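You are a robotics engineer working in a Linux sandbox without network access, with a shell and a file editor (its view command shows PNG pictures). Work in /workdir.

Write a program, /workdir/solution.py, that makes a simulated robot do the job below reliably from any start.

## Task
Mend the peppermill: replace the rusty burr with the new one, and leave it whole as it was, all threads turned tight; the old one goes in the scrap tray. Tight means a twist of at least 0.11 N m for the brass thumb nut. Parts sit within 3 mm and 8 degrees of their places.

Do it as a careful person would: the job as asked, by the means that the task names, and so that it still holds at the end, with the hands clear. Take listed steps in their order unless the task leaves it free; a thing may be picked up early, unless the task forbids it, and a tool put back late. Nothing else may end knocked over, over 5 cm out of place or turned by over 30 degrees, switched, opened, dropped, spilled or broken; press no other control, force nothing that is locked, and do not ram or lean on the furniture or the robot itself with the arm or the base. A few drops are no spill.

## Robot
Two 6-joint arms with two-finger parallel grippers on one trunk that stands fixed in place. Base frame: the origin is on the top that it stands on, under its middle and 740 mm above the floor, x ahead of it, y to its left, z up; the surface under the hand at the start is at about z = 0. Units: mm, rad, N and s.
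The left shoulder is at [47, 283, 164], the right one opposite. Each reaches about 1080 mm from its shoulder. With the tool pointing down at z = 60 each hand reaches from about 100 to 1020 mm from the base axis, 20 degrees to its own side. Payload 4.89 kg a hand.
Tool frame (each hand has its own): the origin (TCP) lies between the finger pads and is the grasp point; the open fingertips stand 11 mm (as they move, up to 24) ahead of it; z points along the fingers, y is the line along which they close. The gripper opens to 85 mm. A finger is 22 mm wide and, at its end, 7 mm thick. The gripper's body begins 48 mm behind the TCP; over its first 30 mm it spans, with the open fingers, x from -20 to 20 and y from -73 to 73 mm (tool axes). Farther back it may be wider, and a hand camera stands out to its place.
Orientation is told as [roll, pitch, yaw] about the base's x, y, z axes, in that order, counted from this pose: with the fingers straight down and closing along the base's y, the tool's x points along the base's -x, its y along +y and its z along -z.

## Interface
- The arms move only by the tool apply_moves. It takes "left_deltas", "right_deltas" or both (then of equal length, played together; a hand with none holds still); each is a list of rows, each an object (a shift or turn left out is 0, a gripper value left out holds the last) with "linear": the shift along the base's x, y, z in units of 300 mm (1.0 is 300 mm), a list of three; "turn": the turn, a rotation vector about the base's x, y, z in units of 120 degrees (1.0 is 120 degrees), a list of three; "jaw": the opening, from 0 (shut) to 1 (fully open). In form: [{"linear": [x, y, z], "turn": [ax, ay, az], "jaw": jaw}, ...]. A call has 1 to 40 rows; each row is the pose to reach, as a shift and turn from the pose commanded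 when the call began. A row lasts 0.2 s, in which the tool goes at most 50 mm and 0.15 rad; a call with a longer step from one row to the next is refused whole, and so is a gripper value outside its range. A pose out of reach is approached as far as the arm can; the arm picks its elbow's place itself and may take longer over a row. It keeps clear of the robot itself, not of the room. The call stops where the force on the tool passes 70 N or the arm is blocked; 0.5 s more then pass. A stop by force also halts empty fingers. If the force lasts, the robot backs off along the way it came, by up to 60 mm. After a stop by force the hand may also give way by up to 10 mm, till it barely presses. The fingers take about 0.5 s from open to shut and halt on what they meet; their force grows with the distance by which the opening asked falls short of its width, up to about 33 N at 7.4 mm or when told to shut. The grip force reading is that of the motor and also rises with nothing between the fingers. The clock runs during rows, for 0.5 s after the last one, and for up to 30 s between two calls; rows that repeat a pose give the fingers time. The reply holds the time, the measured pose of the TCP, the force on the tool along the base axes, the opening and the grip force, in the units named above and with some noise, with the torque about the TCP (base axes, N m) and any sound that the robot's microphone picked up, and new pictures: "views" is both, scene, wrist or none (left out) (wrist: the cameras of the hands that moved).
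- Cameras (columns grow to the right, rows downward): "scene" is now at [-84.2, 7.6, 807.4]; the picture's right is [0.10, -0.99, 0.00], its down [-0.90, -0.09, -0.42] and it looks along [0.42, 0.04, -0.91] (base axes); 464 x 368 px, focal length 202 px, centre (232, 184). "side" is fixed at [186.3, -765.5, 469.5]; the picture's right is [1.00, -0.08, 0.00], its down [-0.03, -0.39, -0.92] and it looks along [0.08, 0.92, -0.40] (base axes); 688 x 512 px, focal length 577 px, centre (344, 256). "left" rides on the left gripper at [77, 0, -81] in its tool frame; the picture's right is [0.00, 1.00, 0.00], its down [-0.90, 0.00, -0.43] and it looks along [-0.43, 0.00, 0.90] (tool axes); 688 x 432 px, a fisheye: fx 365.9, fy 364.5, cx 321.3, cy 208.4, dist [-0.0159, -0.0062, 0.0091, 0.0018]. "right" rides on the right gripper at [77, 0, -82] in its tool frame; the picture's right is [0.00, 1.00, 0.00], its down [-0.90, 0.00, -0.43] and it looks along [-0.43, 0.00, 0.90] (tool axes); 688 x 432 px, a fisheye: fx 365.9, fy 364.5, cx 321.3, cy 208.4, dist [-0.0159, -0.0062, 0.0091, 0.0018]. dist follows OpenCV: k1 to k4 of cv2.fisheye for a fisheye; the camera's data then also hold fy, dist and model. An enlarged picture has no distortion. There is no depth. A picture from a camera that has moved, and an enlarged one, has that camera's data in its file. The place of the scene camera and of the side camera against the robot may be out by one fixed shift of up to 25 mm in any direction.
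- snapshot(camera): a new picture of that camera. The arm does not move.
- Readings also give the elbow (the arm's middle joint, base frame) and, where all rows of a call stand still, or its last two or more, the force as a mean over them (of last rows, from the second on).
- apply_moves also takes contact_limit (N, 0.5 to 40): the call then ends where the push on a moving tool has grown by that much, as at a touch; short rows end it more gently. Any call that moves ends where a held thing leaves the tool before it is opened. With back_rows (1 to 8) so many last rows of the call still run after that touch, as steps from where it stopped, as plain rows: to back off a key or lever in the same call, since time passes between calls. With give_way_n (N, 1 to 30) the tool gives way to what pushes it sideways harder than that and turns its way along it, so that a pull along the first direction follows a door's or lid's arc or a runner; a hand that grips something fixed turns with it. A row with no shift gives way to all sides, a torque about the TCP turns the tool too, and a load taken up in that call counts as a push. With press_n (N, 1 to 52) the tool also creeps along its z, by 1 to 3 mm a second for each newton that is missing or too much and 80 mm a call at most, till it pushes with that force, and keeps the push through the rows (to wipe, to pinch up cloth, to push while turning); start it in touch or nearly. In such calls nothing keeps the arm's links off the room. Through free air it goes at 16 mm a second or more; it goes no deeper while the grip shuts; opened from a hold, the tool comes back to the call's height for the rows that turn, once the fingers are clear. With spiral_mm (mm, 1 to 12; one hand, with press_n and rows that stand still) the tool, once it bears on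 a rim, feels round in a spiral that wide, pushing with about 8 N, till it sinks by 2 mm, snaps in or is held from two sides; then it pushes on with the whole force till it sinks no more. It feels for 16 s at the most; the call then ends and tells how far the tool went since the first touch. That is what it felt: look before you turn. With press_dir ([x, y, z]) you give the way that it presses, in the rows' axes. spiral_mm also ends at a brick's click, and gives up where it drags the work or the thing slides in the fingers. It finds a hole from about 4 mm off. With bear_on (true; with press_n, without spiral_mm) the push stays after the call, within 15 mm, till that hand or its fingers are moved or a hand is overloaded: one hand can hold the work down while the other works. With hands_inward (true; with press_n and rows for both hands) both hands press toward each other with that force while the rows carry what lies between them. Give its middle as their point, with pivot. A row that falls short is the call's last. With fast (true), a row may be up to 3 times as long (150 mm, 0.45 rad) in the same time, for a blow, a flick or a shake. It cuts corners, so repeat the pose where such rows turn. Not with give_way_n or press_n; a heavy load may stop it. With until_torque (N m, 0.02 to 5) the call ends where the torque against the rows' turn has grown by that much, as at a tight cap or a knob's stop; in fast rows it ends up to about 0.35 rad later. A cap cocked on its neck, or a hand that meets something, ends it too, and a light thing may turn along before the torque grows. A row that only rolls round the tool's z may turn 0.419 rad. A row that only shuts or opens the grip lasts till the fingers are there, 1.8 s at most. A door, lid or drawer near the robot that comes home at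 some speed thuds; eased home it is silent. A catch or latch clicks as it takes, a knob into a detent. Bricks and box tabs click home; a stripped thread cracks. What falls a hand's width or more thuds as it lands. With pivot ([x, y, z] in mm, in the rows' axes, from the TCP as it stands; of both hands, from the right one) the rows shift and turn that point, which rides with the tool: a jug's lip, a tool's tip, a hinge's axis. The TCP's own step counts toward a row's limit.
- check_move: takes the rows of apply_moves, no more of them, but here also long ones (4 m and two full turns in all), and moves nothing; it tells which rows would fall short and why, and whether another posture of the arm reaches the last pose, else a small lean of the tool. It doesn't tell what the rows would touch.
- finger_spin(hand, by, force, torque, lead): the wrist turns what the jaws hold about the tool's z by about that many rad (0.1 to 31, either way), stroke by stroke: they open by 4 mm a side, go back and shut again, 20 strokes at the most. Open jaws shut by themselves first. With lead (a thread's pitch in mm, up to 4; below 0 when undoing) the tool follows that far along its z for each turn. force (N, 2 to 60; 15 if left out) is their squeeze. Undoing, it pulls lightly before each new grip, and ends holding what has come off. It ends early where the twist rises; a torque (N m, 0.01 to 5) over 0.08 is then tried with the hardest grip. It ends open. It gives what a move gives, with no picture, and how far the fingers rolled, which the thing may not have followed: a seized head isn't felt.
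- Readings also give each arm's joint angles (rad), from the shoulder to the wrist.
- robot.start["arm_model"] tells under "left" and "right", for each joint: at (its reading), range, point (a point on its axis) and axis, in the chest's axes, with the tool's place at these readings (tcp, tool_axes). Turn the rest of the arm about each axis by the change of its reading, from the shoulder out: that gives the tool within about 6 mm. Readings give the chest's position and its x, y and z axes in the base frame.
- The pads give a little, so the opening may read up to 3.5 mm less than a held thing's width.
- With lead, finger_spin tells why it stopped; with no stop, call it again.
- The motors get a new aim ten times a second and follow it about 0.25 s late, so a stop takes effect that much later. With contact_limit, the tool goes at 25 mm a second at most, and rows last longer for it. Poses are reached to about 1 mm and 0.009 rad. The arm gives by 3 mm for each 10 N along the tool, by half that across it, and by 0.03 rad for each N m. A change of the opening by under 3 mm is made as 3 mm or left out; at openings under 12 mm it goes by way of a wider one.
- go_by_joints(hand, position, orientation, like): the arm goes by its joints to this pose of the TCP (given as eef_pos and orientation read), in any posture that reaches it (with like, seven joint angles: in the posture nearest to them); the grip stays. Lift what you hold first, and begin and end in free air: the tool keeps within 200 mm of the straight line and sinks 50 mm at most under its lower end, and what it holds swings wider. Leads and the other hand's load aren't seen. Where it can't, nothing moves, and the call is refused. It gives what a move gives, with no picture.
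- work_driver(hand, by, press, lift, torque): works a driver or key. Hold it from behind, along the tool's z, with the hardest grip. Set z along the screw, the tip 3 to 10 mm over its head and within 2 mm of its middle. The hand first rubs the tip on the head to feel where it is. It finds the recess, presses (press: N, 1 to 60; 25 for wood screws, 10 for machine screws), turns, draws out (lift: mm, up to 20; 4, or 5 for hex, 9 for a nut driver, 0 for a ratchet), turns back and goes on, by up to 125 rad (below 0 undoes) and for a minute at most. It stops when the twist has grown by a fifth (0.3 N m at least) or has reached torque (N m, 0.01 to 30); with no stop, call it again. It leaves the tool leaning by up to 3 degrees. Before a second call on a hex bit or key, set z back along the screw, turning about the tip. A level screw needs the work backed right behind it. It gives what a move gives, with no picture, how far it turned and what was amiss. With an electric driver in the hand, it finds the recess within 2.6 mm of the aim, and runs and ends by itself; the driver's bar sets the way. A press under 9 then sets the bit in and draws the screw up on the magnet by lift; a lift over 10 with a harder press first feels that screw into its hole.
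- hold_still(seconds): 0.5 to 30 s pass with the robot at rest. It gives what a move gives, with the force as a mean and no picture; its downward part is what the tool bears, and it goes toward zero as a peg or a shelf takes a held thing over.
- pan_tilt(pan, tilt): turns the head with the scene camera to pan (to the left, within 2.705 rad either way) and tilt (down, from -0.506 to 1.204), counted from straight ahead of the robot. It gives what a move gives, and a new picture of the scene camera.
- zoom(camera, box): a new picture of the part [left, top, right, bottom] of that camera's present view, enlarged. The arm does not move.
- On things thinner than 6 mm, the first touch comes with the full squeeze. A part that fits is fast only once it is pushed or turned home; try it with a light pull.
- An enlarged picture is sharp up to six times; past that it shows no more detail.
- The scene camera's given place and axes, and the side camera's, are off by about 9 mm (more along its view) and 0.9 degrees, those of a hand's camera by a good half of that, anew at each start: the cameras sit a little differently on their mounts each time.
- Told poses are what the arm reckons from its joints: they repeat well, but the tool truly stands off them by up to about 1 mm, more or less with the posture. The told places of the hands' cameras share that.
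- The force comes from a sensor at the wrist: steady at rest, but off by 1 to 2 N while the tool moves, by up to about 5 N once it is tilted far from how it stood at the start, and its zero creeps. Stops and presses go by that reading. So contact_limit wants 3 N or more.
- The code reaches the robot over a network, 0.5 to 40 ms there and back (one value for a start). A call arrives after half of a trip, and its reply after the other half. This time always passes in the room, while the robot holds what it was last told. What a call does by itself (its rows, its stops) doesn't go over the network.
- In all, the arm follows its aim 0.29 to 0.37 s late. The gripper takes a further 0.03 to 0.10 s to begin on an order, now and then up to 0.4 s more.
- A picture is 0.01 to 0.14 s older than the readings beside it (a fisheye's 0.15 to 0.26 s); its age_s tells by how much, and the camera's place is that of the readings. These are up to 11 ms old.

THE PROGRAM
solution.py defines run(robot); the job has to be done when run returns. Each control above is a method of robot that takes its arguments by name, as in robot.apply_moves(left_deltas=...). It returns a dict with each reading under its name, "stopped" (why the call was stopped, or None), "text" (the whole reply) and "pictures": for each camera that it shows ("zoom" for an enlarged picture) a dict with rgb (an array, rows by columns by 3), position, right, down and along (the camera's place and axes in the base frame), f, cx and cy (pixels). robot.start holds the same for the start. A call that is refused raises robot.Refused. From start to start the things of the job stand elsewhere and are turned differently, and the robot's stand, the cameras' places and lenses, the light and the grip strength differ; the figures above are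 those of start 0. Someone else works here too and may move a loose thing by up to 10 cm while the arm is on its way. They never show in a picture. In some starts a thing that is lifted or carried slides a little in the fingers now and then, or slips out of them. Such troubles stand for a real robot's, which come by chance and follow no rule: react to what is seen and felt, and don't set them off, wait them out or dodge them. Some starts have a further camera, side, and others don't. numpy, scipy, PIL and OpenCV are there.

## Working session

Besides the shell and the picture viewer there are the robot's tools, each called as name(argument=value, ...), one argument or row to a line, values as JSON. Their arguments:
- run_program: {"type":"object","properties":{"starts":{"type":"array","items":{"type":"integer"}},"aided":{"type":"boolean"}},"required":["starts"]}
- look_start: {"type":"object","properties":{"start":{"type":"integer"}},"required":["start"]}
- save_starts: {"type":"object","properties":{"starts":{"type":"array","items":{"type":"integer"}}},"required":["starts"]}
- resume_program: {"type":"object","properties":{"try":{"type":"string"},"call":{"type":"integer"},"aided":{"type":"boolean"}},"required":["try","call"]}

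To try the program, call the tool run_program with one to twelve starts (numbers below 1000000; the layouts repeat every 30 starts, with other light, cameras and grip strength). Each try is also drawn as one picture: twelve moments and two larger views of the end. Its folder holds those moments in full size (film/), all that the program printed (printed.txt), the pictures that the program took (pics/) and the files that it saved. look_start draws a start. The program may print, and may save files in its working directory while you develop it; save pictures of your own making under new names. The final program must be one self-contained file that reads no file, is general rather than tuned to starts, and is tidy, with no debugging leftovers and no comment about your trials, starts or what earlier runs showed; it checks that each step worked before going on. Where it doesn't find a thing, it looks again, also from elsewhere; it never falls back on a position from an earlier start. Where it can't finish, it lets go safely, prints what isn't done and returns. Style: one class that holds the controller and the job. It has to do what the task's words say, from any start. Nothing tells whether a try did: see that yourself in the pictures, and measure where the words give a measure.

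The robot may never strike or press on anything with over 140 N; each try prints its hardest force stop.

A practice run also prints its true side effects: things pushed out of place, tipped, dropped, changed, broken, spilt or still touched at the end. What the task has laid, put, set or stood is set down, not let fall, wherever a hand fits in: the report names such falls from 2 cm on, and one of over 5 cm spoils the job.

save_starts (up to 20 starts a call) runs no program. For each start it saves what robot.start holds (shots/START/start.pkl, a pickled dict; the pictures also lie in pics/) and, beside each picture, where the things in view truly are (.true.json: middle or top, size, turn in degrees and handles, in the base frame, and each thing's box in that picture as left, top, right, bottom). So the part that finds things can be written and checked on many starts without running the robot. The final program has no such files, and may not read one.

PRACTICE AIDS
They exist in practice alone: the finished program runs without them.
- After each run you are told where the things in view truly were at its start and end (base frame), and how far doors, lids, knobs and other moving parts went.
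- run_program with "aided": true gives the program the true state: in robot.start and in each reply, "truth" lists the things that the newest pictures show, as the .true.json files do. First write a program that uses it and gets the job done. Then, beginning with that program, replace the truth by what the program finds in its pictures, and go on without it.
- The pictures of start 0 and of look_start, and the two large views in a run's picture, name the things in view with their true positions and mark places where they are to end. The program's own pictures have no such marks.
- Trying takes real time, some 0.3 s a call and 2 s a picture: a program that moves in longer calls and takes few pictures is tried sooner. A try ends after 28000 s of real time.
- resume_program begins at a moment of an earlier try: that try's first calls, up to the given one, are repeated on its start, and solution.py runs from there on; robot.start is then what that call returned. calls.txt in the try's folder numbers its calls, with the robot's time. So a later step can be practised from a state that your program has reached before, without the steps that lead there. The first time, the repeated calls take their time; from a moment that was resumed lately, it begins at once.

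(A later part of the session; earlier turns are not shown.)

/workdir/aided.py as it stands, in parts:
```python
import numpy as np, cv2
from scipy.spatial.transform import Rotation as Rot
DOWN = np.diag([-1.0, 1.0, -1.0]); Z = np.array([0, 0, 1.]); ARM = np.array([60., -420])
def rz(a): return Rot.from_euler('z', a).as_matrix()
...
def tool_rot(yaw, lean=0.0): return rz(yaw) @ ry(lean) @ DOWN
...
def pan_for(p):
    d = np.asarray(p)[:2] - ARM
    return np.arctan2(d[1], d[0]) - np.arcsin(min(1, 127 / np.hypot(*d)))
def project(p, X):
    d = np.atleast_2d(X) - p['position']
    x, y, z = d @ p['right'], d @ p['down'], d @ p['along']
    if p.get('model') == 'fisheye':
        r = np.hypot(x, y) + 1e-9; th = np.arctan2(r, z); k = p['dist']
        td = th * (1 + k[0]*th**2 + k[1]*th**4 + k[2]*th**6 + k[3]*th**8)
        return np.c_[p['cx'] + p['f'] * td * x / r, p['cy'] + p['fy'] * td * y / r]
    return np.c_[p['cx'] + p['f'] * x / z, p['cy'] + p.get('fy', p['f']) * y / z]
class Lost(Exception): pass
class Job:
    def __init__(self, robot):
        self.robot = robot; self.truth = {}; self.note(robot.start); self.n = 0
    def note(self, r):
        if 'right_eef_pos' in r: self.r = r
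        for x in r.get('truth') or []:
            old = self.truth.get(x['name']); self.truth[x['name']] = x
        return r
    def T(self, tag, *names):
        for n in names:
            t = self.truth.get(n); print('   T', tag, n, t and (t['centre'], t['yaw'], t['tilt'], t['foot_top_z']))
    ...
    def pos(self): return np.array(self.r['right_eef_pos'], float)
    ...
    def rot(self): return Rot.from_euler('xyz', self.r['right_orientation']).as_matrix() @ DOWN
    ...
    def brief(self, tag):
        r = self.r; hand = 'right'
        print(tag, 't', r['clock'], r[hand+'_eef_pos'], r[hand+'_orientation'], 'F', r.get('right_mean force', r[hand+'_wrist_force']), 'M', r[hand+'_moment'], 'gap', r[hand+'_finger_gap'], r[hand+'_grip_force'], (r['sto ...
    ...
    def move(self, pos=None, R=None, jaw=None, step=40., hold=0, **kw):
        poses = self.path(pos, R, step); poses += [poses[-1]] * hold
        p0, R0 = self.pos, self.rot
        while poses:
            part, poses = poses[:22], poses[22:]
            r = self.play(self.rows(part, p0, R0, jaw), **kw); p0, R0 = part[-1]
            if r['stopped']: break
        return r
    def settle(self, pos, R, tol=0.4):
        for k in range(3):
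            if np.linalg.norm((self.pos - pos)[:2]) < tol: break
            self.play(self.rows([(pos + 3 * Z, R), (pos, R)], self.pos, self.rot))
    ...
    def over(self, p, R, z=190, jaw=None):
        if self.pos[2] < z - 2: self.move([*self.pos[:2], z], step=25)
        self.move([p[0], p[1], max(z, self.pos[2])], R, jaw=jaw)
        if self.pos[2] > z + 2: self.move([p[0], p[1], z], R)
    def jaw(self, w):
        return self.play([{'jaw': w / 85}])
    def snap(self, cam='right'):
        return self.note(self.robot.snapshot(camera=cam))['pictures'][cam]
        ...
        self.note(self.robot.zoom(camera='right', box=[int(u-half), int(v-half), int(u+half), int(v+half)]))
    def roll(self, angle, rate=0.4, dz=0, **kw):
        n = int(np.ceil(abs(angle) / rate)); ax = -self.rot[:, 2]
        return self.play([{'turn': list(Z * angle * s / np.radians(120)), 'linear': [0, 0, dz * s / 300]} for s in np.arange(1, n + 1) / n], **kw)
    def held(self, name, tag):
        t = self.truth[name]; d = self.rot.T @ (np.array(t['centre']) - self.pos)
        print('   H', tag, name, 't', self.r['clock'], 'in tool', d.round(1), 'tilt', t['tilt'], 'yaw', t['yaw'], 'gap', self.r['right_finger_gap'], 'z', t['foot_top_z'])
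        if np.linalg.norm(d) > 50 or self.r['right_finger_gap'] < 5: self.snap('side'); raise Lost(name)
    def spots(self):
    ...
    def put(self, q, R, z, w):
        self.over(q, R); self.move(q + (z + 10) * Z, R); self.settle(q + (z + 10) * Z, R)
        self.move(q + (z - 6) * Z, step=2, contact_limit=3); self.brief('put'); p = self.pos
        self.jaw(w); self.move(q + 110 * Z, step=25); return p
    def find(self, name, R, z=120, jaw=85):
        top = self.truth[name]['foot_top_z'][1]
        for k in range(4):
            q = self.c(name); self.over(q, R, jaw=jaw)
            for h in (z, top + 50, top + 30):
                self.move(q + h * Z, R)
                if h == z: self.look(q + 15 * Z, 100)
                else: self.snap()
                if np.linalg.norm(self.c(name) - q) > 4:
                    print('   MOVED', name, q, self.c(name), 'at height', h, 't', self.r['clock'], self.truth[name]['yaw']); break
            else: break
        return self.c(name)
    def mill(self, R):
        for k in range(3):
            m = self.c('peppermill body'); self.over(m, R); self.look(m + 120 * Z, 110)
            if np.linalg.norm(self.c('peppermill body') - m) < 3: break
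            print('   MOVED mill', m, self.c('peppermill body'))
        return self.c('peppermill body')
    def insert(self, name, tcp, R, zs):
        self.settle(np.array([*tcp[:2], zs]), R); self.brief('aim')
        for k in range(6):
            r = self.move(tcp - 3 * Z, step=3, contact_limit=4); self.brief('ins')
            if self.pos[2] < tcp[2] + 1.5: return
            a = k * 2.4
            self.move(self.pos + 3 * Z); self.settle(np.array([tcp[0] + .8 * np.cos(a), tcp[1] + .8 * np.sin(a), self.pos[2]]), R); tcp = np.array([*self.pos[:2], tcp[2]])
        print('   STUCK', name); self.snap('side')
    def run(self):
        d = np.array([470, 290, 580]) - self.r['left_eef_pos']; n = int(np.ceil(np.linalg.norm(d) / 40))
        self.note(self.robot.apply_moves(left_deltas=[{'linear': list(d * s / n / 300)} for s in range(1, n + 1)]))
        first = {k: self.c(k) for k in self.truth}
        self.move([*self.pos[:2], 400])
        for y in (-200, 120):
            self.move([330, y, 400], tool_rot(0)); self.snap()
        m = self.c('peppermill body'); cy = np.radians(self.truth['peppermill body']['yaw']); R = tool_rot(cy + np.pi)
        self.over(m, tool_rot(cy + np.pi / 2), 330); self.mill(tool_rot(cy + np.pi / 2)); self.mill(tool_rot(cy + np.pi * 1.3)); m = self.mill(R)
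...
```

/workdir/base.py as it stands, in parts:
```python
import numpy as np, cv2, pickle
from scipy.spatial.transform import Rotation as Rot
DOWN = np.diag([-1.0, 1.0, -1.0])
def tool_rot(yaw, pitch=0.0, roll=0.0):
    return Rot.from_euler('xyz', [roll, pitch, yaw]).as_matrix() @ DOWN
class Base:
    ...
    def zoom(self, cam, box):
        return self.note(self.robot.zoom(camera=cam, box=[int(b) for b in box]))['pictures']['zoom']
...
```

```bash
cd /workdir; python3 - <<'E'
s=open('aided.py').read()
head=s.split("    def run(self):")[0]
head=head.replace("import numpy as np, cv2","import numpy as np, cv2, pickle\nLOG = open('log.txt', 'w')\ndef print(*a): LOG.write(' '.join(str(x) for x in a) + '\\n'); LOG.flush()")
head=head.replace("self.robot = robot; self.truth = {}; self.note(robot.start); self.n = 0","self.robot = robot; self.truth = {}; self.note(robot.start); self.shots = []; self.tag = ''")
a=head.index("    def snap(self"); b=head.index("    def roll(self")
head=head[:a]+'''    def keep(self, p, kind, tag):
        self.shots.append(dict(tag=tag, kind=kind, cam={k: v for k, v in p.items() if k != 'rgb'}, pos=self.pos, rot=self.rot, gap=self.r['right_finger_gap'], truth=dict(self.truth), t=self.r['clock']))
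        pickle.dump(self.shots, open('shots.pkl', 'wb'))
    def snap(self, cam='right', tag=''):
        p = self.note(self.robot.snapshot(camera=cam))['pictures'][cam]
        if cam == 'right': self.keep(p, 'right', tag)
        return p
    def look(self, X, half, tag=''):
        c = self.cam; R = self.rot
        p = dict(c, position=self.pos + R @ c['t'], right=R @ c['r'], down=R @ c['d'], along=R @ c['a'])
        u, v = project(p, X)[0]
        u = np.clip(u, half, 688 - half); v = np.clip(v, half, 432 - half)
        self.keep(self.note(self.robot.zoom(camera='right', box=[int(u-half), int(v-half), int(u+half), int(v+half)]))['pictures']['zoom'], 'zoom', tag)
'''+head[b:]
head=head.replace("if np.linalg.norm(d) > 50 or self.r['right_finger_gap'] < 5: self.snap('side'); raise Lost(name)","return not (np.linalg.norm(d) > 50 or self.r['right_finger_gap'] < 5)")
head=head.replace("if h == z: self.look(q + 15 * Z, 100)\n                else: self.snap()","if h == z: self.look(q + 15 * Z, 110, 'far ' + name)\n                else: self.look(q + 15 * Z, 150, 'hover ' + name)").replace("for h in (z, top + 50, top + 30):","for h in (z, top + 30):").replace("'at height', h, 't'","'at height', h, self.snap(tag='moved ' + name) and '', 't'")
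head=head.replace("def mill(self, R):","def mill(self, R, tag='', off=0, half=110):").replace("self.over(m, R); self.look(m + 120 * Z, 110)","self.over(m - off * R[:, 0], R); self.look(m + 120 * Z - off / 2 * R[:, 0], half, 'mill ' + tag)")
head=head.replace("if self.pos[2] < tcp[2] + 1.5: return","if self.pos[2] < tcp[2] + 2.5: return")
tail='''    def lift(self, name, dz, step=10):
        z0 = self.pos[2]
        for h in (10, 20, 30, dz):
            r = self.move([*self.pos[:2], z0 + h], step=step)
            if r['stopped']: print('   SLIP', name, 'below', h); break
        self.look(self.pos + 15 * self.rot[:, 2], 150, 'held ' + name)
        ok = self.held(name, 'lifted')
        if not ok:
            self.snap('side'); self.jaw(60); self.move([*self.pos[:2], 200]); self.snap(tag='slipped ' + name); self.T('slipped', name)
            if self.truth[name]['tilt'] > 10: raise Lost(name)
        return ok
    def off_mill(self, name, R, w, z, top):
        for k in range(4):
            m = self.mill(R, 'take ' + name); self.move(m + 170 * Z, jaw=w); self.move(m + z * Z, step=15); self.settle(m + z * Z, R); self.jaw(0)
            if self.lift(name, top - z): return
        raise Lost(name)
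    def run(self):
        p = self.robot.start['pictures']['right']; R = self.rot
        self.cam = dict({k: v for k, v in p.items() if k != 'rgb'}, t=R.T @ (p['position'] - self.pos), r=R.T @ p['right'], d=R.T @ p['down'], a=R.T @ p['along'])
        d = np.array([470, 290, 580]) - self.r['left_eef_pos']; n = int(np.ceil(np.linalg.norm(d) / 40))
        self.note(self.robot.apply_moves(left_deltas=[{'linear': list(d * s / n / 300)} for s in range(1, n + 1)]))
        self.move([*self.pos[:2], 400])
        for y in (-200, 120):
            self.move([230, y, 400], tool_rot(0)); self.snap(tag='survey')
        m = self.c('peppermill body'); cy = np.radians(self.truth['peppermill body']['yaw']); R = tool_rot(cy + np.pi); pn = pan_for(m)
        self.over(m, tool_rot(pn), 280); self.look(m + 80 * Z, 130, 'mill high')
        for a in (0, -1.9, 1.9): m = self.mill(tool_rot(pn + a), 'cal', half=130)
        spots = self.spots(); z = 153
        self.move(m + 180 * Z, tool_rot(pn - 2.9), jaw=36); self.move(m + z * Z, step=10); self.settle(m + z * Z, tool_rot(pn - 2.9))
        for k in range(9):
            self.jaw(0); self.roll(5.8, dz=1); self.brief('undo')
            if k >= 6:
                self.move(self.pos + 2 * Z, step=1, hold=3); self.brief('pull')
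                if self.r['right_mean force'][2] > -3: break
                self.move(self.pos - 1.5 * Z, step=2)
            self.jaw(36); self.roll(-5.8); z += 0.92; self.settle(m + z * Z, tool_rot(pn - 2.9), 0.8)
        if not self.lift('brass thumb nut', 35): self.off_mill('brass thumb nut', R, 40, 159, 190)
        def park(name, q, z, w):
            self.over(q, R); self.look(self.pos + 15 * self.rot[:, 2], 150, 'held ' + name)
            if not self.held(name, 'carried'): raise Lost(name)
            p = self.put(q, R, z, w); return p
        at = {}
        at['nut'] = park('brass thumb nut', spots[2], 26, 45)
        self.off_mill('mill crank', R, 36, 140, 185); at['crank'] = park('mill crank', spots[1], 28, 40)
        self.off_mill('brass hopper', R, 85, 113, 200); at['hopper'] = park('brass hopper', spots[0], 48, 85)
        self.off_mill('rusty burr', R, 46, 95, 190)
        q0 = self.c('mill scrap')
        for dx, yw in [(dx, yw) for dx in (0, 30) for yw in (104, 135, 60, 170, 0)]:
            q = q0 + [dx, 0, 0]; Rt = tool_rot(np.radians(yw))
            if self.ok([q + 190 * Z, q + 100 * Z, q + 33 * Z], Rt): break
        else: print('   NO TRAY POSE')
        self.over(q, Rt); self.snap(tag='over tray'); self.held('rusty burr', 'over tray'); q = q + self.c('mill scrap') - q0
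        self.put(q, Rt, 34, 46); self.look(q + 15 * Z, 180, 'in tray'); self.T('put', 'rusty burr')
        def lean_for(q):
            d = q[:2] - ARM; a = np.arctan2(d[1], d[0])
            for lean in (0, 12, 20, 28):
                Rb = tool_rot(a, np.radians(lean))
                if self.ok([q + 190 * Z, q + 100 * Z, q + 33 * Z], Rb): break
            print('lean', lean); return Rb
        self.move([*self.pos[:2], 200]); self.move([300, -150, 200], tool_rot(0.5)); self.snap(tag='table')
        for k in range(4):
            Rb = lean_for(self.c('new burr')); q = self.find('new burr', Rb, jaw=50); Rb = lean_for(q); foot = self.truth['new burr']['foot_top_z'][0]
            tcp = q + (foot + 9) * Z - 20.5 * Rb[:, 2]
            self.move([*tcp[:2], self.pos[2]], Rb); self.move(tcp, step=12); self.settle(tcp, Rb); self.look(q + 15 * Z, 150, 'pregrip new burr'); self.T('pregrip', 'new burr'); self.jaw(0); self.brief('new'); grip = self.pos - (q + foot * Z)
            if self.lift('new burr', 45): break
        turn = rz(cy + np.pi - Rot.from_matrix(Rb @ DOWN).as_euler('xyz')[2]); Rm = turn @ Rb
        m = self.mill(Rm, 'fit new burr', 37, 170)
        if not self.held('new burr', 'over mill'): raise Lost('burr')
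        self.over(m + turn @ grip, Rm)
        self.insert('new burr', m + 65 * Z + turn @ grip, Rm, 174); self.jaw(46); self.move([*self.pos[:2], 190], step=20); self.look(m + 100 * Z, 110, 'fitted new burr'); self.T('fit', 'new burr', 'peppermill body')
        for name, key, w, zg, zs, zseat in [('brass hopper', 'hopper', 85, 48, 192, 113), ('mill crank', 'crank', 36, 25, 168, 140), ('brass thumb nut', 'nut', 40, 26, 168, 159)]:
            self.truth[name] = dict(self.truth[name], centre=list(at[key]), foot_top_z=[0, {'hopper': 48, 'crank': 30, 'nut': 19}[key]])
            for k in range(4):
                q = self.find(name, R, jaw=w); Rg = R
                if key == 'crank':
                    a = np.radians(self.truth[name]['yaw']); q = q - 30 * np.array([np.cos(a), np.sin(a), 0]); Rg = tool_rot(a + np.pi)
                if np.linalg.norm((q - at[key])[:2]) < 1.2: q = np.array([*at[key][:2], 0])
                self.move([*q[:2], self.pos[2]], Rg); self.move(q + zg * Z, step=12); self.settle(q + zg * Z, Rg); self.look(q + 15 * Z, 150, 'pregrip ' + name); self.T('pregrip', name); self.jaw(0); self.brief('grip')
                if self.lift(name, 45): break
            self.over(self.pos, R, 200); m = self.mill(R, 'fit ' + name, 37, 170)
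            if not self.held(name, 'over mill'): raise Lost(name)
            self.move(m + zs * Z); self.look(m + 140 * Z, 170, 'aim ' + name); self.held(name, 'aim')
            self.insert(name, m + zseat * Z, R, zs)
            if key != 'nut':
                self.jaw(w); self.move([*self.pos[:2], 190], step=20); self.look(m + 120 * Z, 130, 'fitted ' + name); self.T('fit', name, 'peppermill body')
        self.jaw(40); self.move(m + 200 * Z); self.look(m + 120 * Z, 130, 'nut loose'); self.T('end', 'brass thumb nut', 'mill crank', 'brass hopper', 'peppermill body')
def run(robot):
    try: Job(robot).run()
    except Lost as e: print('LOST', e)
'''
open('aided2.py','w').write(head+tail)
E
cp aided2.py solution.py; python3 -c "import ast;ast.parse(open('solution.py').read())"
```

```text
(no output)
```

run_program(
  starts=[5,6,7,8,9,10,11,12,19,20],
  aided=true,
)

```text
start 5: the program ran to its end; ended at 321 s after 270 calls; force stops 0; side effects: none; picture: runs/014_start5/film.png
truly, at the start (base frame, mm): peppermill body middle [211.0, 100.0, 69.0], turned -94.0 degrees; new burr middle [229.0, -177.0, 19.0], turned -114.0 degrees; brass hopper middle [211.0, 100.0, 89.0], turned -94.0 degrees; mill crank middle [209.0, 69.0, 130.0], turned -94.0 degrees; brass thumb nut middle [211.0, 100.0, 137.0], turned -94.0 degrees; rusty burr middle [211.0, 100.0, 79.0], turned -94.0 degrees; mill scrap top [222.0, 345.0, 4.0], turned -113.0 degrees; peppermill leaflet middle [445.0, 55.0, 133.0], turned -86.0 degrees; blue spares tray middle [229.0, -177.0, 6.0], turned -114.0 degrees; scrap tray middle [222.0, 345.0, 11.0], turned -113.0 degrees
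truly, at the end (base frame, mm): peppermill body middle [209.0, 100.0, 69.0], turned -93.0 degrees; new burr middle [209.0, 100.0, 79.0], turned -81.0 degrees; brass hopper middle [210.0, 100.0, 89.0], turned -94.0 degrees; mill crank middle [208.0, 69.0, 128.0], turned -93.0 degrees; brass thumb nut middle [209.0, 100.0, 142.0], turned -73.0 degrees; rusty burr middle [221.0, 345.0, 18.0], turned -75.0 degrees; mill scrap top [222.0, 345.0, 4.0], turned -113.0 degrees; peppermill leaflet middle [445.0, 55.0, 133.0], turned -86.0 degrees; scrap tray middle [222.0, 345.0, 11.0], turned -113.0 degrees; blue spares tray middle [229.0, -177.0, 6.0], turned -114.0 degrees

start 6: the program ran to its end; ended at 370 s after 325 calls; force stops 2, the hardest at 168 N; side effects: none; picture: runs/014_start6/film.png
truly, at the start (base frame, mm): peppermill body middle [264.0, -86.0, 69.0], turned -91.0 degrees; new burr middle [199.0, -269.0, 19.0], turned -101.0 degrees; brass hopper middle [264.0, -86.0, 89.0], turned -91.0 degrees; mill crank middle [264.0, -116.0, 130.0], turned -91.0 degrees; brass thumb nut middle [264.0, -86.0, 137.0], turned -91.0 degrees; rusty burr middle [264.0, -86.0, 79.0], turned -91.0 degrees; mill scrap top [278.0, 380.0, 4.0], turned -53.0 degrees; peppermill leaflet middle [504.0, 171.0, 133.0], turned -91.0 degrees
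truly, at the end (base frame, mm): peppermill body middle [268.0, -86.0, 69.0], turned -90.0 degrees; new burr middle [268.0, -86.0, 79.0], turned -64.0 degrees; brass hopper middle [268.0, -86.0, 89.0], turned -90.0 degrees; mill crank middle [269.0, -117.0, 128.0], turned -91.0 degrees; brass thumb nut middle [268.0, -85.0, 142.0], turned -48.0 degrees; rusty burr middle [279.0, 381.0, 18.0], turned -77.0 degrees; mill scrap top [278.0, 380.0, 4.0], turned -53.0 degrees; blue spares tray middle [199.0, -269.0, 6.0], turned -101.0 degrees; peppermill leaflet middle [504.0, 171.0, 133.0], turned -91.0 degrees

start 7: the program ran to its end; ended at 308 s after 263 calls; force stops 0; side effects: none; picture: runs/014_start7/film.png
truly, at the start (base frame, mm): peppermill body middle [296.0, -23.0, 69.0], turned -52.0 degrees; new burr middle [246.0, -329.0, 19.0], turned -65.0 degrees; brass hopper middle [296.0, -23.0, 89.0], turned -52.0 degrees; mill crank middle [315.0, -47.0, 130.0], turned -52.0 degrees; brass thumb nut middle [296.0, -23.0, 137.0], turned -52.0 degrees; rusty burr middle [296.0, -23.0, 79.0], turned -52.0 degrees; mill scrap top [262.0, 328.0, 4.0], turned -123.0 degrees; peppermill leaflet middle [493.0, -78.0, 133.0], turned -90.0 degrees
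truly, at the end (base frame, mm): peppermill body middle [296.0, -23.0, 69.0], turned -52.0 degrees; new burr middle [296.0, -23.0, 79.0], turned 37.0 degrees; brass hopper middle [296.0, -23.0, 89.0], turned -51.0 degrees; mill crank middle [315.0, -48.0, 128.0], turned -52.0 degrees; brass thumb nut middle [296.0, -23.0, 142.0], turned 26.0 degrees; rusty burr middle [263.0, 328.0, 18.0], turned -75.0 degrees; mill scrap top [262.0, 328.0, 4.0], turned -123.0 degrees; peppermill leaflet middle [493.0, -78.0, 133.0], turned -90.0 degrees; blue spares tray middle [246.0, -329.0, 6.0], turned -65.0 degrees; scrap tray middle [262.0, 328.0, 11.0], turned -123.0 degrees

start 8: the program ran to its end; ended at 322 s after 256 calls; force stops 0; side effects: none; picture: runs/014_start8/film.png
truly, at the start (base frame, mm): peppermill body middle [296.0, 33.0, 69.0], turned -118.0 degrees; new burr middle [275.0, -259.0, 19.0], turned -120.0 degrees; brass hopper middle [296.0, 33.0, 89.0], turned -118.0 degrees; mill crank middle [281.0, 6.0, 130.0], turned -118.0 degrees; brass thumb nut middle [296.0, 33.0, 137.0], turned -118.0 degrees; rusty burr middle [296.0, 33.0, 79.0], turned -118.0 degrees; mill scrap top [204.0, 304.0, 4.0], turned -126.0 degrees; peppermill leaflet middle [521.0, 33.0, 133.0], turned -88.0 degrees
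truly, at the end (base frame, mm): peppermill body middle [297.0, 33.0, 69.0], turned -118.0 degrees; new burr middle [296.0, 33.0, 79.0], turned -96.0 degrees; brass hopper middle [297.0, 33.0, 89.0], turned -118.0 degrees; mill crank middle [282.0, 6.0, 128.0], turned -118.0 degrees; brass thumb nut middle [297.0, 33.0, 143.0], turned -103.0 degrees; rusty burr middle [204.0, 304.0, 18.0], turned -45.0 degrees; mill scrap top [204.0, 304.0, 4.0], turned -126.0 degrees; peppermill leaflet middle [521.0, 33.0, 133.0], turned -88.0 degrees; scrap tray middle [204.0, 304.0, 11.0], turned -126.0 degrees; blue spares tray middle [275.0, -259.0, 6.0], turned -120.0 degrees

start 9: the program ran to its end; ended at 211 s after 152 calls; force stops 0; side effects: none; picture: runs/014_start9/film.png
truly, at the start (base frame, mm): peppermill body middle [241.0, 90.0, 69.0], turned -102.0 degrees; new burr middle [184.0, -276.0, 19.0], turned -76.0 degrees; brass hopper middle [241.0, 90.0, 89.0], turned -102.0 degrees; mill crank middle [235.0, 60.0, 130.0], turned -102.0 degrees; brass thumb nut middle [241.0, 90.0, 137.0], turned -102.0 degrees; rusty burr middle [241.0, 90.0, 79.0], turned -102.0 degrees; mill scrap top [247.0, 336.0, 4.0], turned -116.0 degrees; peppermill leaflet middle [470.0, 83.0, 133.0], turned -84.0 degrees; scrap tray middle [247.0, 336.0, 11.0], turned -116.0 degrees
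truly, at the end (base frame, mm): peppermill body middle [241.0, 89.0, 69.0], turned -102.0 degrees; new burr middle [174.0, -264.0, 19.0], turned -78.0 degrees; brass hopper middle [279.0, -60.0, 24.0], turned -99.0 degrees; mill crank middle [134.0, -59.0, 15.0], turned -101.0 degrees; brass thumb nut middle [190.0, -131.0, 10.0], turned -79.0 degrees; rusty burr middle [246.0, 336.0, 18.0], turned -76.0 degrees; mill scrap top [247.0, 336.0, 4.0], turned -116.0 degrees; peppermill leaflet middle [470.0, 83.0, 133.0], turned -84.0 degrees; scrap tray middle [247.0, 336.0, 11.0], turned -116.0 degrees; blue spares tray middle [184.0, -276.0, 6.0], turned -76.0 degrees

start 10: the program ran to its end; ended at 319 s after 251 calls; force stops 0; side effects: none; picture: runs/014_start10/film.png
truly, at the start (base frame, mm): peppermill body middle [268.0, -164.0, 69.0], turned -27.0 degrees; new burr middle [234.0, -333.0, 19.0], turned -103.0 degrees; brass hopper middle [268.0, -164.0, 89.0], turned -27.0 degrees; mill crank middle [295.0, -178.0, 130.0], turned -27.0 degrees; brass thumb nut middle [268.0, -164.0, 137.0], turned -27.0 degrees; rusty burr middle [268.0, -164.0, 79.0], turned -27.0 degrees; mill scrap top [166.0, 167.0, 4.0], turned -72.0 degrees; peppermill leaflet middle [477.0, -104.0, 133.0], turned -89.0 degrees
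truly, at the end (base frame, mm): peppermill body middle [267.0, -164.0, 69.0], turned -27.0 degrees; new burr middle [267.0, -164.0, 79.0], turned 20.0 degrees; brass hopper middle [268.0, -164.0, 89.0], turned -27.0 degrees; mill crank middle [295.0, -178.0, 128.0], turned -27.0 degrees; brass thumb nut middle [267.0, -164.0, 143.0], turned 79.0 degrees; rusty burr middle [166.0, 167.0, 18.0], turned -76.0 degrees; mill scrap top [166.0, 167.0, 4.0], turned -72.0 degrees; peppermill leaflet middle [477.0, -104.0, 133.0], turned -89.0 degrees; blue spares tray middle [234.0, -333.0, 6.0], turned -103.0 degrees; scrap tray middle [166.0, 167.0, 11.0], turned -72.0 degrees

start 11: the program ran to its end; ended at 312 s after 238 calls; force stops 0; side effects: none; picture: runs/014_start11/film.png
truly, at the start (base frame, mm): peppermill body middle [464.0, -109.0, 69.0], turned -94.0 degrees; new burr middle [376.0, -336.0, 19.0], turned -64.0 degrees; brass hopper middle [464.0, -109.0, 89.0], turned -94.0 degrees; mill crank middle [462.0, -139.0, 130.0], turned -94.0 degrees; brass thumb nut middle [464.0, -109.0, 137.0], turned -94.0 degrees; rusty burr middle [464.0, -109.0, 79.0], turned -94.0 degrees; mill scrap top [423.0, 323.0, 4.0], turned -51.0 degrees; peppermill leaflet middle [630.0, 0.0, 133.0], turned -90.0 degrees; scrap tray middle [423.0, 323.0, 11.0], turned -51.0 degrees; blue spares tray middle [376.0, -336.0, 6.0], turned -64.0 degrees
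truly, at the end (base frame, mm): peppermill body middle [464.0, -109.0, 69.0], turned -94.0 degrees; new burr middle [464.0, -109.0, 79.0], turned 9.0 degrees; brass hopper middle [464.0, -109.0, 89.0], turned -94.0 degrees; mill crank middle [462.0, -140.0, 128.0], turned -94.0 degrees; brass thumb nut middle [464.0, -109.0, 143.0], turned -35.0 degrees; rusty burr middle [423.0, 323.0, 18.0], turned -76.0 degrees; mill scrap top [423.0, 323.0, 4.0], turned -51.0 degrees; peppermill leaflet middle [630.0, 0.0, 133.0], turned -90.0 degrees; blue spares tray middle [376.0, -336.0, 6.0], turned -64.0 degrees

start 12: the program ran to its end; ended at 341 s after 282 calls; force stops 0; side effects: none; picture: runs/014_start12/film.png
truly, at the start (base frame, mm): peppermill body middle [395.0, 34.0, 69.0], turned -134.0 degrees; new burr middle [304.0, -289.0, 19.0], turned -96.0 degrees; brass hopper middle [395.0, 34.0, 89.0], turned -134.0 degrees; mill crank middle [374.0, 11.0, 130.0], turned -134.0 degrees; brass thumb nut middle [395.0, 34.0, 137.0], turned -134.0 degrees; rusty burr middle [395.0, 34.0, 79.0], turned -134.0 degrees; mill scrap top [304.0, 317.0, 4.0], turned -84.0 degrees; peppermill leaflet middle [601.0, 4.0, 133.0], turned -85.0 degrees; blue spares tray middle [304.0, -289.0, 6.0], turned -96.0 degrees; scrap tray middle [304.0, 317.0, 11.0], turned -84.0 degrees
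truly, at the end (base frame, mm): peppermill body middle [395.0, 34.0, 69.0], turned -134.0 degrees; new burr middle [395.0, 34.0, 79.0], turned -79.0 degrees; brass hopper middle [395.0, 34.0, 89.0], turned -133.0 degrees; mill crank middle [277.0, -94.0, 11.0], turned -150.0 degrees; brass thumb nut middle [395.0, 34.0, 142.0], turned -147.0 degrees; rusty burr middle [304.0, 317.0, 18.0], turned -76.0 degrees; mill scrap top [304.0, 317.0, 4.0], turned -84.0 degrees; peppermill leaflet middle [601.0, 4.0, 133.0], turned -85.0 degrees; scrap tray middle [304.0, 317.0, 11.0], turned -84.0 degrees; blue spares tray middle [304.0, -289.0, 6.0], turned -96.0 degrees

start 19: the program ran to its end; ended at 310 s after 261 calls; force stops 0; side effects: none; picture: runs/014_start19/film.png
truly, at the start (base frame, mm): peppermill body middle [152.0, 67.0, 69.0], turned -60.0 degrees; new burr middle [206.0, -333.0, 19.0], turned -63.0 degrees; brass hopper middle [152.0, 67.0, 89.0], turned -60.0 degrees; mill crank middle [167.0, 41.0, 130.0], turned -60.0 degrees; brass thumb nut middle [152.0, 67.0, 137.0], turned -60.0 degrees; rusty burr middle [152.0, 67.0, 79.0], turned -60.0 degrees; mill scrap top [176.0, 282.0, 4.0], turned -121.0 degrees; peppermill leaflet middle [452.0, -42.0, 133.0], turned -93.0 degrees
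truly, at the end (base frame, mm): peppermill body middle [152.0, 67.0, 69.0], turned -60.0 degrees; new burr middle [152.0, 67.0, 79.0], turned 21.0 degrees; brass hopper middle [152.0, 67.0, 89.0], turned -60.0 degrees; mill crank middle [168.0, 40.0, 128.0], turned -60.0 degrees; brass thumb nut middle [152.0, 67.0, 143.0], turned -12.0 degrees; rusty burr middle [206.0, 282.0, 18.0], turned -44.0 degrees; mill scrap top [176.0, 282.0, 4.0], turned -121.0 degrees; scrap tray middle [176.0, 282.0, 11.0], turned -121.0 degrees; peppermill leaflet middle [452.0, -42.0, 133.0], turned -93.0 degrees; blue spares tray middle [206.0, -333.0, 6.0], turned -63.0 degrees

start 20: the program ran to its end; ended at 351 s after 298 calls; force stops 0; side effects: none; picture: runs/014_start20/film.png
truly, at the start (base frame, mm): peppermill body middle [234.0, 101.0, 69.0], turned -149.0 degrees; new burr middle [207.0, -283.0, 19.0], turned -114.0 degrees; brass hopper middle [234.0, 101.0, 89.0], turned -149.0 degrees; mill crank middle [208.0, 86.0, 130.0], turned -149.0 degrees; brass thumb nut middle [234.0, 101.0, 137.0], turned -149.0 degrees; rusty burr middle [234.0, 101.0, 79.0], turned -149.0 degrees; mill scrap top [182.0, 276.0, 4.0], turned -69.0 degrees; peppermill leaflet middle [445.0, 45.0, 133.0], turned -95.0 degrees
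truly, at the end (base frame, mm): peppermill body middle [237.0, 97.0, 69.0], turned -149.0 degrees; new burr middle [238.0, 97.0, 79.0], turned -126.0 degrees; brass hopper middle [238.0, 97.0, 89.0], turned -149.0 degrees; mill crank middle [211.0, 81.0, 128.0], turned -149.0 degrees; brass thumb nut middle [237.0, 97.0, 143.0], turned -177.0 degrees; rusty burr middle [215.0, 277.0, 18.0], turned -76.0 degrees; mill scrap top [185.0, 277.0, 4.0], turned -69.0 degrees; peppermill leaflet middle [445.0, 45.0, 133.0], turned -95.0 degrees; scrap tray middle [185.0, 277.0, 11.0], turned -69.0 degrees; blue spares tray middle [207.0, -283.0, 6.0], turned -114.0 degrees
```

```bash
cd /workdir; ls runs/014_start5; for d in runs/014*; do echo == $d; grep -E 'MOVED|!!|LOST|STUCK|NO |SLIP|slipped' $d/log.txt | cut -c1-170; done
```

```text
calls.txt
film
film.png
log.txt
pics
printed.txt
shots.pkl
solution.py
== runs/014_start10
   MOVED mill crank [299.8 -10.1   0. ] [327. -23.   0.] at height 120  t 266.0 -27.0
== runs/014_start11
   MOVED mill crank [420.6  40.2   0. ] [418.  11.   0.] at height 120  t 259.5 -94.0
== runs/014_start12
   MOVED mill crank [290.3 -80.1   0. ] [ 270. -101.    0.] at height 120  t 269.4 -134.0
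   STUCK mill crank
   !! 314.8 [395.8, 34.2, 165.4] 36.0 ['heard: thud']
== runs/014_start19
   MOVED mill crank [150.4 -90.    0. ] [ 166. -116.    0.] at height 120  t 259.3 -59.0
== runs/014_start20
   MOVED mill crank [149.5 -29.8   0. ] [125. -45.   0.] at height 120  t 267.3 -150.0
   STUCK mill crank
== runs/014_start5
   MOVED mill crank [270.7 -40.5   0. ] [269. -70.   0.] at height 120  t 264.7 -93.0
== runs/014_start6
   STUCK new burr
   MOVED mill crank [ 110.4 -109.8    0. ] [ 111. -139.    0.] at height 120  t 272.7 -91.0
   MOVED mill crank [ 111. -139.    0.] [ 174. -139.    0.] at height 60  t 277.2 -69.0
   MOVED mill crank [ 174. -139.    0.] [ 179. -138.    0.] at height 120  t 281.4 -68.0
   !! 292.8 [169.5, -110.6, 24.0] 22.0 ['stops so far: 1, the hardest at 114 N', 'stopped in row 1 (right hand): the force on the tool passed its limit at 114 N (the read
   !! 293.7 [169.6, -111.0, 33.6] 22.0 ['stops so far: 1, the hardest at 114 N']
   !! 294.7 [169.4, -111.2, 43.9] 22.0 ['stops so far: 1, the hardest at 114 N']
   !! 295.8 [169.5, -110.5, 53.8] 22.0 ['stops so far: 1, the hardest at 114 N']
   !! 296.9 [169.1, -110.6, 69.2] 22.0 ['stops so far: 1, the hardest at 114 N']
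   !! 298.2 [169.1, -110.6, 69.1] 60.1 ['stops so far: 1, the hardest at 114 N']
   !! 299.7 [169.2, -110.5, 200.0] 60.1 ['stops so far: 1, the hardest at 114 N']
   T slipped mill crank ([181.0, -138.0, 15.0], -69.0, 0, [0.0, 30.0])
   !! 301.2 [180.9, -138.1, 200.0] 36.0 ['stops so far: 1, the hardest at 114 N']
   !! 302.1 [180.7, -138.0, 190.0] 36.0 ['stops so far: 1, the hardest at 114 N']
   !! 303.2 [180.8, -137.7, 120.5] 36.0 ['stops so far: 1, the hardest at 114 N']
   !! 304.3 [181.5, -138.5, 59.7] 36.0 ['stops so far: 1, the hardest at 114 N']
   !! 305.9 [170.7, -109.5, 59.5] 36.0 ['stops so far: 1, the hardest at 114 N']
   !! 307.1 [168.7, -110.1, 28.3] 35.6 ['stops so far: 1, the hardest at 114 N']
   !! 308.2 [168.8, -109.7, 27.8] 35.3 ['stops so far: 1, the hardest at 114 N']
   !! 309.3 [170.1, -109.6, 26.4] 35.3 ['stops so far: 1, the hardest at 114 N']
   !! 310.4 [169.8, -109.7, 24.6] 35.6 ['stops so far: 1, the hardest at 114 N']
   !! 311.2 [172.3, -110.0, 23.8] 19.5 ['stops so far: 2, the hardest at 168 N', 'stopped in row 1 (right hand): the force on the tool passed its limit at 168 N (the read
   !! 312.1 [171.1, -110.7, 32.9] 19.5 ['stops so far: 2, the hardest at 168 N']
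   !! 313.2 [170.8, -109.8, 43.8] 19.5 ['stops so far: 2, the hardest at 168 N']
   !! 314.1 [170.7, -110.0, 54.0] 19.5 ['stops so far: 2, the hardest at 168 N']
   !! 315.1 [170.6, -110.1, 69.2] 19.5 ['stops so far: 2, the hardest at 168 N']
   !! 317.1 [171.1, -110.2, 199.5] 19.5 ['stops so far: 2, the hardest at 168 N']
   !! 318.4 [170.6, -109.2, 199.8] 19.5 ['stops so far: 2, the hardest at 168 N']
   !! 319.6 [269.0, -49.4, 200.5] 19.5 ['stops so far: 2, the hardest at 168 N']
   !! 320.5 [267.9, -49.4, 189.6] 19.5 ['stops so far: 2, the hardest at 168 N']
   !! 321.6 [268.2, -85.9, 167.5] 19.5 ['stops so far: 2, the hardest at 168 N']
   !! 324.0 [267.7, -86.0, 149.3] 19.5 ['stops so far: 2, the hardest at 168 N']
   !! 324.9 [268.0, -86.2, 152.0] 19.5 ['stops so far: 2, the hardest at 168 N']
   !! 326.0 [269.1, -85.9, 151.8] 19.5 ['stops so far: 2, the hardest at 168 N']
   !! 327.2 [268.3, -85.9, 148.8] 19.5 ['stops so far: 2, the hardest at 168 N']
   !! 328.1 [269.0, -85.5, 152.2] 19.5 ['stops so far: 2, the hardest at 168 N']
   !! 329.2 [268.9, -85.4, 151.8] 19.5 ['stops so far: 2, the hardest at 168 N']
   !! 330.4 [268.8, -85.6, 149.3] 19.5 ['stops so far: 2, the hardest at 168 N']
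   !! 331.2 [268.7, -85.5, 152.3] 19.5 ['stops so far: 2, the hardest at 168 N']
   !! 332.3 [269.0, -86.4, 152.7] 19.5 ['stops so far: 2, the hardest at 168 N']
   !! 333.6 [268.5, -86.2, 149.4] 19.5 ['stops so far: 2, the hardest at 168 N']
   !! 334.4 [268.4, -86.1, 152.5] 19.5 ['stops so far: 2, the hardest at 168 N']
   !! 335.5 [269.2, -85.8, 152.6] 19.5 ['stops so far: 2, the hardest at 168 N']
   !! 336.7 [269.0, -86.5, 149.5] 19.5 ['stops so far: 2, the hardest at 168 N']
   !! 337.6 [269.2, -86.0, 151.7] 19.5 ['stops so far: 2, the hardest at 168 N']
   !! 338.7 [269.2, -86.0, 153.2] 19.5 ['stops so far: 2, the hardest at 168 N']
   !! 339.7 [268.5, -85.9, 151.2] 19.5 ['stops so far: 2, the hardest at 168 N']
   !! 340.8 [268.2, -86.1, 149.2] 19.5 ['stops so far: 2, the hardest at 168 N']
   !! 341.7 [268.4, -86.1, 152.1] 19.5 ['stops so far: 2, the hardest at 168 N']
   !! 342.8 [269.0, -85.9, 151.7] 19.5 ['stops so far: 2, the hardest at 168 N']
   !! 343.9 [269.2, -86.5, 152.0] 19.5 ['stops so far: 2, the hardest at 168 N']
   STUCK mill crank
   !! 345.0 [269.2, -86.5, 152.0] 36.3 ['stops so far: 2, the hardest at 168 N']
   !! 346.0 [269.0, -86.6, 190.3] 36.3 ['stops so far: 2, the hardest at 168 N']
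   !! 347.6 [261.0, 70.3, 189.9] 40.3 ['stops so far: 2, the hardest at 168 N']
   !! 348.6 [261.6, 69.7, 120.1] 40.3 ['stops so far: 2, the hardest at 168 N']
   !! 349.8 [260.3, 69.7, 49.2] 40.3 ['stops so far: 2, the hardest at 168 N']
   !! 350.7 [261.1, 69.9, 49.2] 40.3 ['stops so far: 2, the hardest at 168 N']
   !! 351.8 [261.6, 70.3, 26.3] 40.3 ['stops so far: 2, the hardest at 168 N']
   !! 352.8 [260.6, 69.9, 25.9] 40.3 ['stops so far: 2, the hardest at 168 N']
   !! 353.9 [261.2, 69.9, 26.0] 40.3 ['stops so far: 2, the hardest at 168 N']
   !! 355.0 [261.2, 69.9, 25.9] 24.5 ['stops so far: 2, the hardest at 168 N']
   !! 355.9 [261.3, 70.3, 35.7] 24.5 ['stops so far: 2, the hardest at 168 N']
   !! 357.0 [261.2, 70.3, 45.9] 24.5 ['stops so far: 2, the hardest at 168 N']
   !! 357.9 [261.3, 70.0, 56.1] 24.5 ['stops so far: 2, the hardest at 168 N']
   !! 358.9 [261.0, 69.6, 70.8] 24.5 ['stops so far: 2, the hardest at 168 N']
   !! 360.9 [261.0, 70.0, 199.6] 24.5 ['stops so far: 2, the hardest at 168 N']
   !! 361.7 [261.5, 70.2, 200.4] 24.5 ['stops so far: 2, the hardest at 168 N']
   !! 363.0 [267.8, -49.2, 200.1] 24.5 ['stops so far: 2, the hardest at 168 N']
   !! 363.9 [269.2, -48.9, 190.8] 24.5 ['stops so far: 2, the hardest at 168 N']
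   !! 365.0 [267.5, -86.3, 167.2] 24.5 ['stops so far: 2, the hardest at 168 N']
   !! 366.1 [268.1, -86.2, 168.5] 24.5 ['stops so far: 2, the hardest at 168 N']
   !! 367.6 [268.4, -85.3, 161.3] 24.5 ['stops so far: 2, the hardest at 168 N']
   !! 368.7 [268.2, -85.4, 162.3] 40.3 ['stops so far: 2, the hardest at 168 N']
   !! 369.6 [267.5, -86.3, 200.7] 40.3 ['stops so far: 2, the hardest at 168 N']
== runs/014_start7
   MOVED mill crank [139.5 -29.7   0. ] [159. -53.   0.] at height 120  t 250.9 -52.0
== runs/014_start8
   MOVED mill crank [139.7  39.8   0. ] [126.  14.   0.] at height 120  t 270.2 -118.0
== runs/014_start9
   !! 208.2 [186.9, -273.0, 160.3] 0.0 ['stopped in row 4 (right hand): the held thing left the tool; the commanded pose is now the measured one']
LOST burr
```

```bash
cd /workdir; grep -v 'stops so far: ., the hardest at ... N.\]' runs/014_start6/log.txt | grep -A8 'MOVED mill crank \[ 174' | cut -c1-250; echo; tail -6 runs/014_start9/log.txt | cut -c1-200; echo; grep -B9 -A1 'STUCK mill crank' runs/014_start12/log.txt | cut -c1-140; for d in runs/014*; do echo $d $(grep '   H ' $d/log.txt | sed -E 's/.* (nut|crank|hopper|burr) t .*in tool \[ *([-0-9.]+) +([-0-9.]+) +([-0-9.]+) *\] tilt ([0-9]+).*/\1:\2,\4,t\5/' | sed 's/nut/N/;s/crank/C/;s/hopper/H/;s/burr/B/'); done
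```

```text
   MOVED mill crank [ 174. -139.    0.] [ 179. -138.    0.] at height 120  t 281.4 -68.0
   T pregrip mill crank ([179.0, -138.0, 15.0], -68.0, 0, [0.0, 30.0])
   !! 292.8 [169.5, -110.6, 24.0] 22.0 ['stops so far: 1, the hardest at 114 N', 'stopped in row 1 (right hand): the force on the tool passed its limit at 114 N (the readings are from after the stop); the commanded pose is now the measured one']
grip t 292.8 [169.5, -110.6, 24.0] [0.0, 0.0, 1.949] F [-16.64, -2.1, 21.79] M [-0.05, -0.19, 0.03] gap 22.0 0.1 stopped in row 1 (right hand): the force on the tool passed 
   H lifted mill crank t 296.9 in tool [29.9 -0.7 54.2] tilt 0 yaw -69.0 gap 22.0 z [0.0, 30.0]
   T slipped mill crank ([181.0, -138.0, 15.0], -69.0, 0, [0.0, 30.0])
   T pregrip mill crank ([181.0, -138.0, 15.0], -69.0, 0, [0.0, 30.0])
   !! 311.2 [172.3, -110.0, 23.8] 19.5 ['stops so far: 2, the hardest at 168 N', 'stopped in row 1 (right hand): the force on the tool passed its limit at 168 N (the readings are from after the stop); the commanded pose is now the measured one']
grip t 311.2 [172.3, -110.0, 23.8] [0.014, 0.002, 1.936] F [-18.05, -2.71, 23.77] M [-0.01, -0.18, -0.06] gap 19.5 35.4 stopped in row 1 (right hand): the force on the tool passed 

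   T pregrip new burr ([184.0, -276.0, 19.0], -76.0, 0, [5.0, 32.0])
new t 202.9 [186.8, -273.2, 33.8] [-0.003, 0.209, 0.864] F [0.44, -0.38, -0.46] M [0.03, 0.08, 0.01] gap 31.5 36.4 
   H lifted new burr t 206.8 in tool [ 0.9  0.4 15.9] tilt 0 yaw -76.0 gap 31.5 z [50.0, 77.0]
   !! 208.2 [186.9, -273.0, 160.3] 0.0 ['stopped in row 4 (right hand): the held thing left the tool; the commanded pose is now the measured one']
   H over mill new burr t 211.1 in tool [351.   -8.5 250.2] tilt 0 yaw -78.0 gap 0.0 z [5.0, 32.0]
LOST burr

   H over mill mill crank t 286.7 in tool [28.7 -0.1 10.6] tilt 0 yaw -134.0 gap 19.5 z [165.0, 196.0]
   H aim mill crank t 287.8 in tool [28.7 -0.  10. ] tilt 0 yaw -134.0 gap 19.5 z [143.0, 173.0]
aim t 287.8 [395.0, 33.6, 167.9] [0.002, 0.002, 0.8] F [0.5, -0.5, 0.0] M [0.07, 0.08, 0.02] gap 19.5 42.1 
ins t 289.4 [395.1, 33.6, 161.2] [0.002, 0.002, 0.8] F [-0.7, -0.8, -0.4] M [0.04, -0.05, 0.02] gap 19.5 42.2 stopped in row 5 (right hand):
ins t 292.5 [395.6, 33.5, 162.3] [-0.004, -0.005, 0.808] F [0.0, 0.3, 0.7] M [-0.02, -0.03, 0.02] gap 19.5 42.6 stopped in row 3 (right hand
ins t 297.9 [395.7, 34.8, 162.4] [-0.005, 0.005, 0.808] F [0.1, -0.2, 0.9] M [0.04, 0.0, 0.03] gap 19.5 42.3 stopped in row 4 (right hand): 
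ins t 301.1 [395.2, 33.3, 161.0] [0.002, 0.0, 0.8] F [-0.5, -0.3, -0.7] M [-0.02, 0.0, 0.01] gap 19.5 41.6 stopped in row 4 (right hand): th
ins t 306.4 [396.1, 34.3, 162.3] [0.002, -0.002, 0.799] F [-0.6, -0.1, 0.7] M [0.01, -0.12, 0.02] gap 19.5 42.0 stopped in row 4 (right hand
ins t 311.7 [394.8, 33.9, 161.6] [-0.003, 0.002, 0.798] F [-0.8, -1.7, 0.8] M [0.13, 0.0, 0.03] gap 19.5 41.4 stopped in row 3 (right hand):
   STUCK mill crank
   !! 314.8 [395.8, 34.2, 165.4] 36.0 ['heard: thud']
runs/014_start10 N:0.1,16.4,t0 N:0.1,16.5,t0 C:31.4,11.3,t5 C:31.4,11.9,t5 H:-0.2,23.7,t0 H:0.2,23.5,t0 B:-0.2,16.7,t0 B:0.5,17.2,t0 B:0.5,15.8,t0 B:1.1,16.1,t0 H:1.2,23.9,t0 H:0.3,23.2,t0 H:0.5,23.1,t0 C:30.3,10.5,t0 C:30.2,10.4,t0 C:30.4,9.7,t0 N:0.7,16.8,t0 N:-0.1,16.5,t0 N:0.2,16.4,t0
runs/014_start11 N:-0.,16.1,t0 N:0.1,16.6,t0 C:30.7,12.4,t4 C:30.6,12.,t4 H:0.1,23.9,t0 H:0.1,24.1,t0 B:0.1,16.,t0 B:-0.,17.,t0 B:-0.5,15.3,t0 B:-0.4,16.,t0 H:-0.6,24.3,t0 H:-0.7,24.,t0 H:0.1,23.7,t0 C:29.9,9.5,t0 C:29.4,9.2,t0 C:29.9,10.,t0 N:-0.,16.5,t0 N:0.3,16.2,t0 N:0.6,16.9,t0
runs/014_start12 N:0.2,17.,t0 N:0.1,17.4,t0 C:30.8,12.8,t5 C:30.1,13.,t5 H:0.4,23.9,t0 H:-0.4,24.5,t0 B:-0.8,17.2,t0 B:0.4,17.2,t0 B:0.3,16.9,t0 B:-0.1,16.8,t0 H:-0.7,23.9,t0 H:-0.8,24.2,t0 H:-0.2,23.7,t0 C:29.1,10.2,t0 C:28.7,10.6,t0 C:28.7,10.,t0 N:-0.2,16.7,t0 N:-0.2,16.1,t0 N:-0.5,16.5,t0
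runs/014_start19 N:-0.,17.,t0 N:-0.6,17.4,t0 C:31.1,12.3,t4 C:30.9,12.3,t5 H:0.2,24.3,t0 H:0.5,24.3,t0 B:-0.2,17.,t0 B:0.3,16.1,t0 B:1.7,16.,t0 B:2.2,15.7,t1 H:0.1,23.7,t0 H:-0.6,23.6,t0 H:-0.3,23.5,t0 C:29.9,9.4,t0 C:29.5,9.5,t0 C:30.4,9.8,t0 N:-0.1,16.9,t0 N:0.2,16.2,t0 N:0.4,16.3,t0
runs/014_start20 N:0.,17.3,t0 N:0.3,17.5,t0 C:30.1,12.3,t5 C:31.4,14.7,t8 H:-0.3,24.,t0 H:-0.2,23.9,t0 B:-0.1,17.1,t0 B:0.1,17.3,t1 B:1.5,16.1,t0 B:0.7,16.2,t0 H:0.4,25.,t0 H:-0.2,25.2,t1 H:-0.4,24.5,t1 C:29.6,9.5,t0 C:30.,12.6,t5 C:30.7,12.2,t5 N:-0.5,17.,t1 N:-0.1,16.2,t1 N:-0.,17.,t1
runs/014_start5 N:-0.4,17.2,t0 N:-0.7,17.5,t1 C:31.3,12.4,t4 C:31.,12.4,t4 H:0.1,24.4,t0 H:0.6,24.2,t0 B:-0.7,16.8,t0 B:-0.1,16.4,t0 B:-0.7,15.4,t0 B:-0.1,15.1,t1 H:0.5,24.4,t0 H:1.,24.2,t0 H:0.6,24.3,t0 C:30.5,10.1,t0 C:30.9,10.9,t2 C:30.9,11.1,t2 N:0.7,17.,t0 N:-0.1,17.4,t0 N:0.1,17.1,t0
runs/014_start6 N:0.2,16.7,t0 N:0.7,16.1,t1 C:31.1,12.4,t5 C:31.,12.9,t5 H:-0.2,24.4,t0 H:-0.5,24.,t0 B:0.3,17.2,t0 B:-0.1,15.8,t0 B:0.1,16.4,t0 B:1.2,15.4,t0 H:0.8,24.6,t0 H:1.2,24.2,t1 H:0.9,23.8,t1 C:29.9,54.2,t0 C:29.7,9.3,t0 C:29.6,8.5,t1 C:30.1,8.4,t1 N:0.6,16.8,t0 N:1.,16.8,t1 N:0.6,16.2,t1
runs/014_start7 N:0.1,18.3,t0 N:0.2,17.9,t0 C:31.7,12.8,t5 C:31.9,12.5,t4 H:0.3,24.9,t0 H:0.4,24.7,t1 B:0.4,17.5,t0 B:0.1,17.2,t0 B:0.1,16.1,t0 B:0.4,16.2,t0 H:-0.,23.9,t0 H:-0.1,24.,t0 H:-0.,24.,t0 C:30.,10.2,t1 C:30.7,10.,t1 C:30.1,9.5,t1 N:1.1,16.7,t0 N:0.9,15.8,t0 N:0.7,16.5,t0
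runs/014_start8 N:-0.1,16.6,t0 N:-0.4,17.2,t0 C:31.4,11.9,t4 C:30.8,12.1,t4 H:-0.5,24.5,t0 H:-0.4,24.4,t0 B:-0.1,16.8,t0 B:-0.4,16.4,t0 B:0.2,15.6,t0 B:0.3,16.,t0 H:-0.6,23.4,t0 H:-0.5,23.6,t0 H:-0.4,23.9,t0 C:29.5,9.6,t0 C:30.2,9.5,t0 C:29.4,9.7,t0 N:-0.8,17.6,t0 N:-0.8,17.3,t0 N:-0.9,16.9,t1
runs/014_start9 N:-0.8,17.8,t0 N:0.2,18.1,t0 C:30.6,12.2,t5 C:31.6,11.9,t5 H:-0.1,27.6,t0 H:-0.4,27.8,t0 B:-0.1,16.4,t0 B:-1.,16.6,t0 B:0.9,15.9,t0 B:351.,250.2,t0
```

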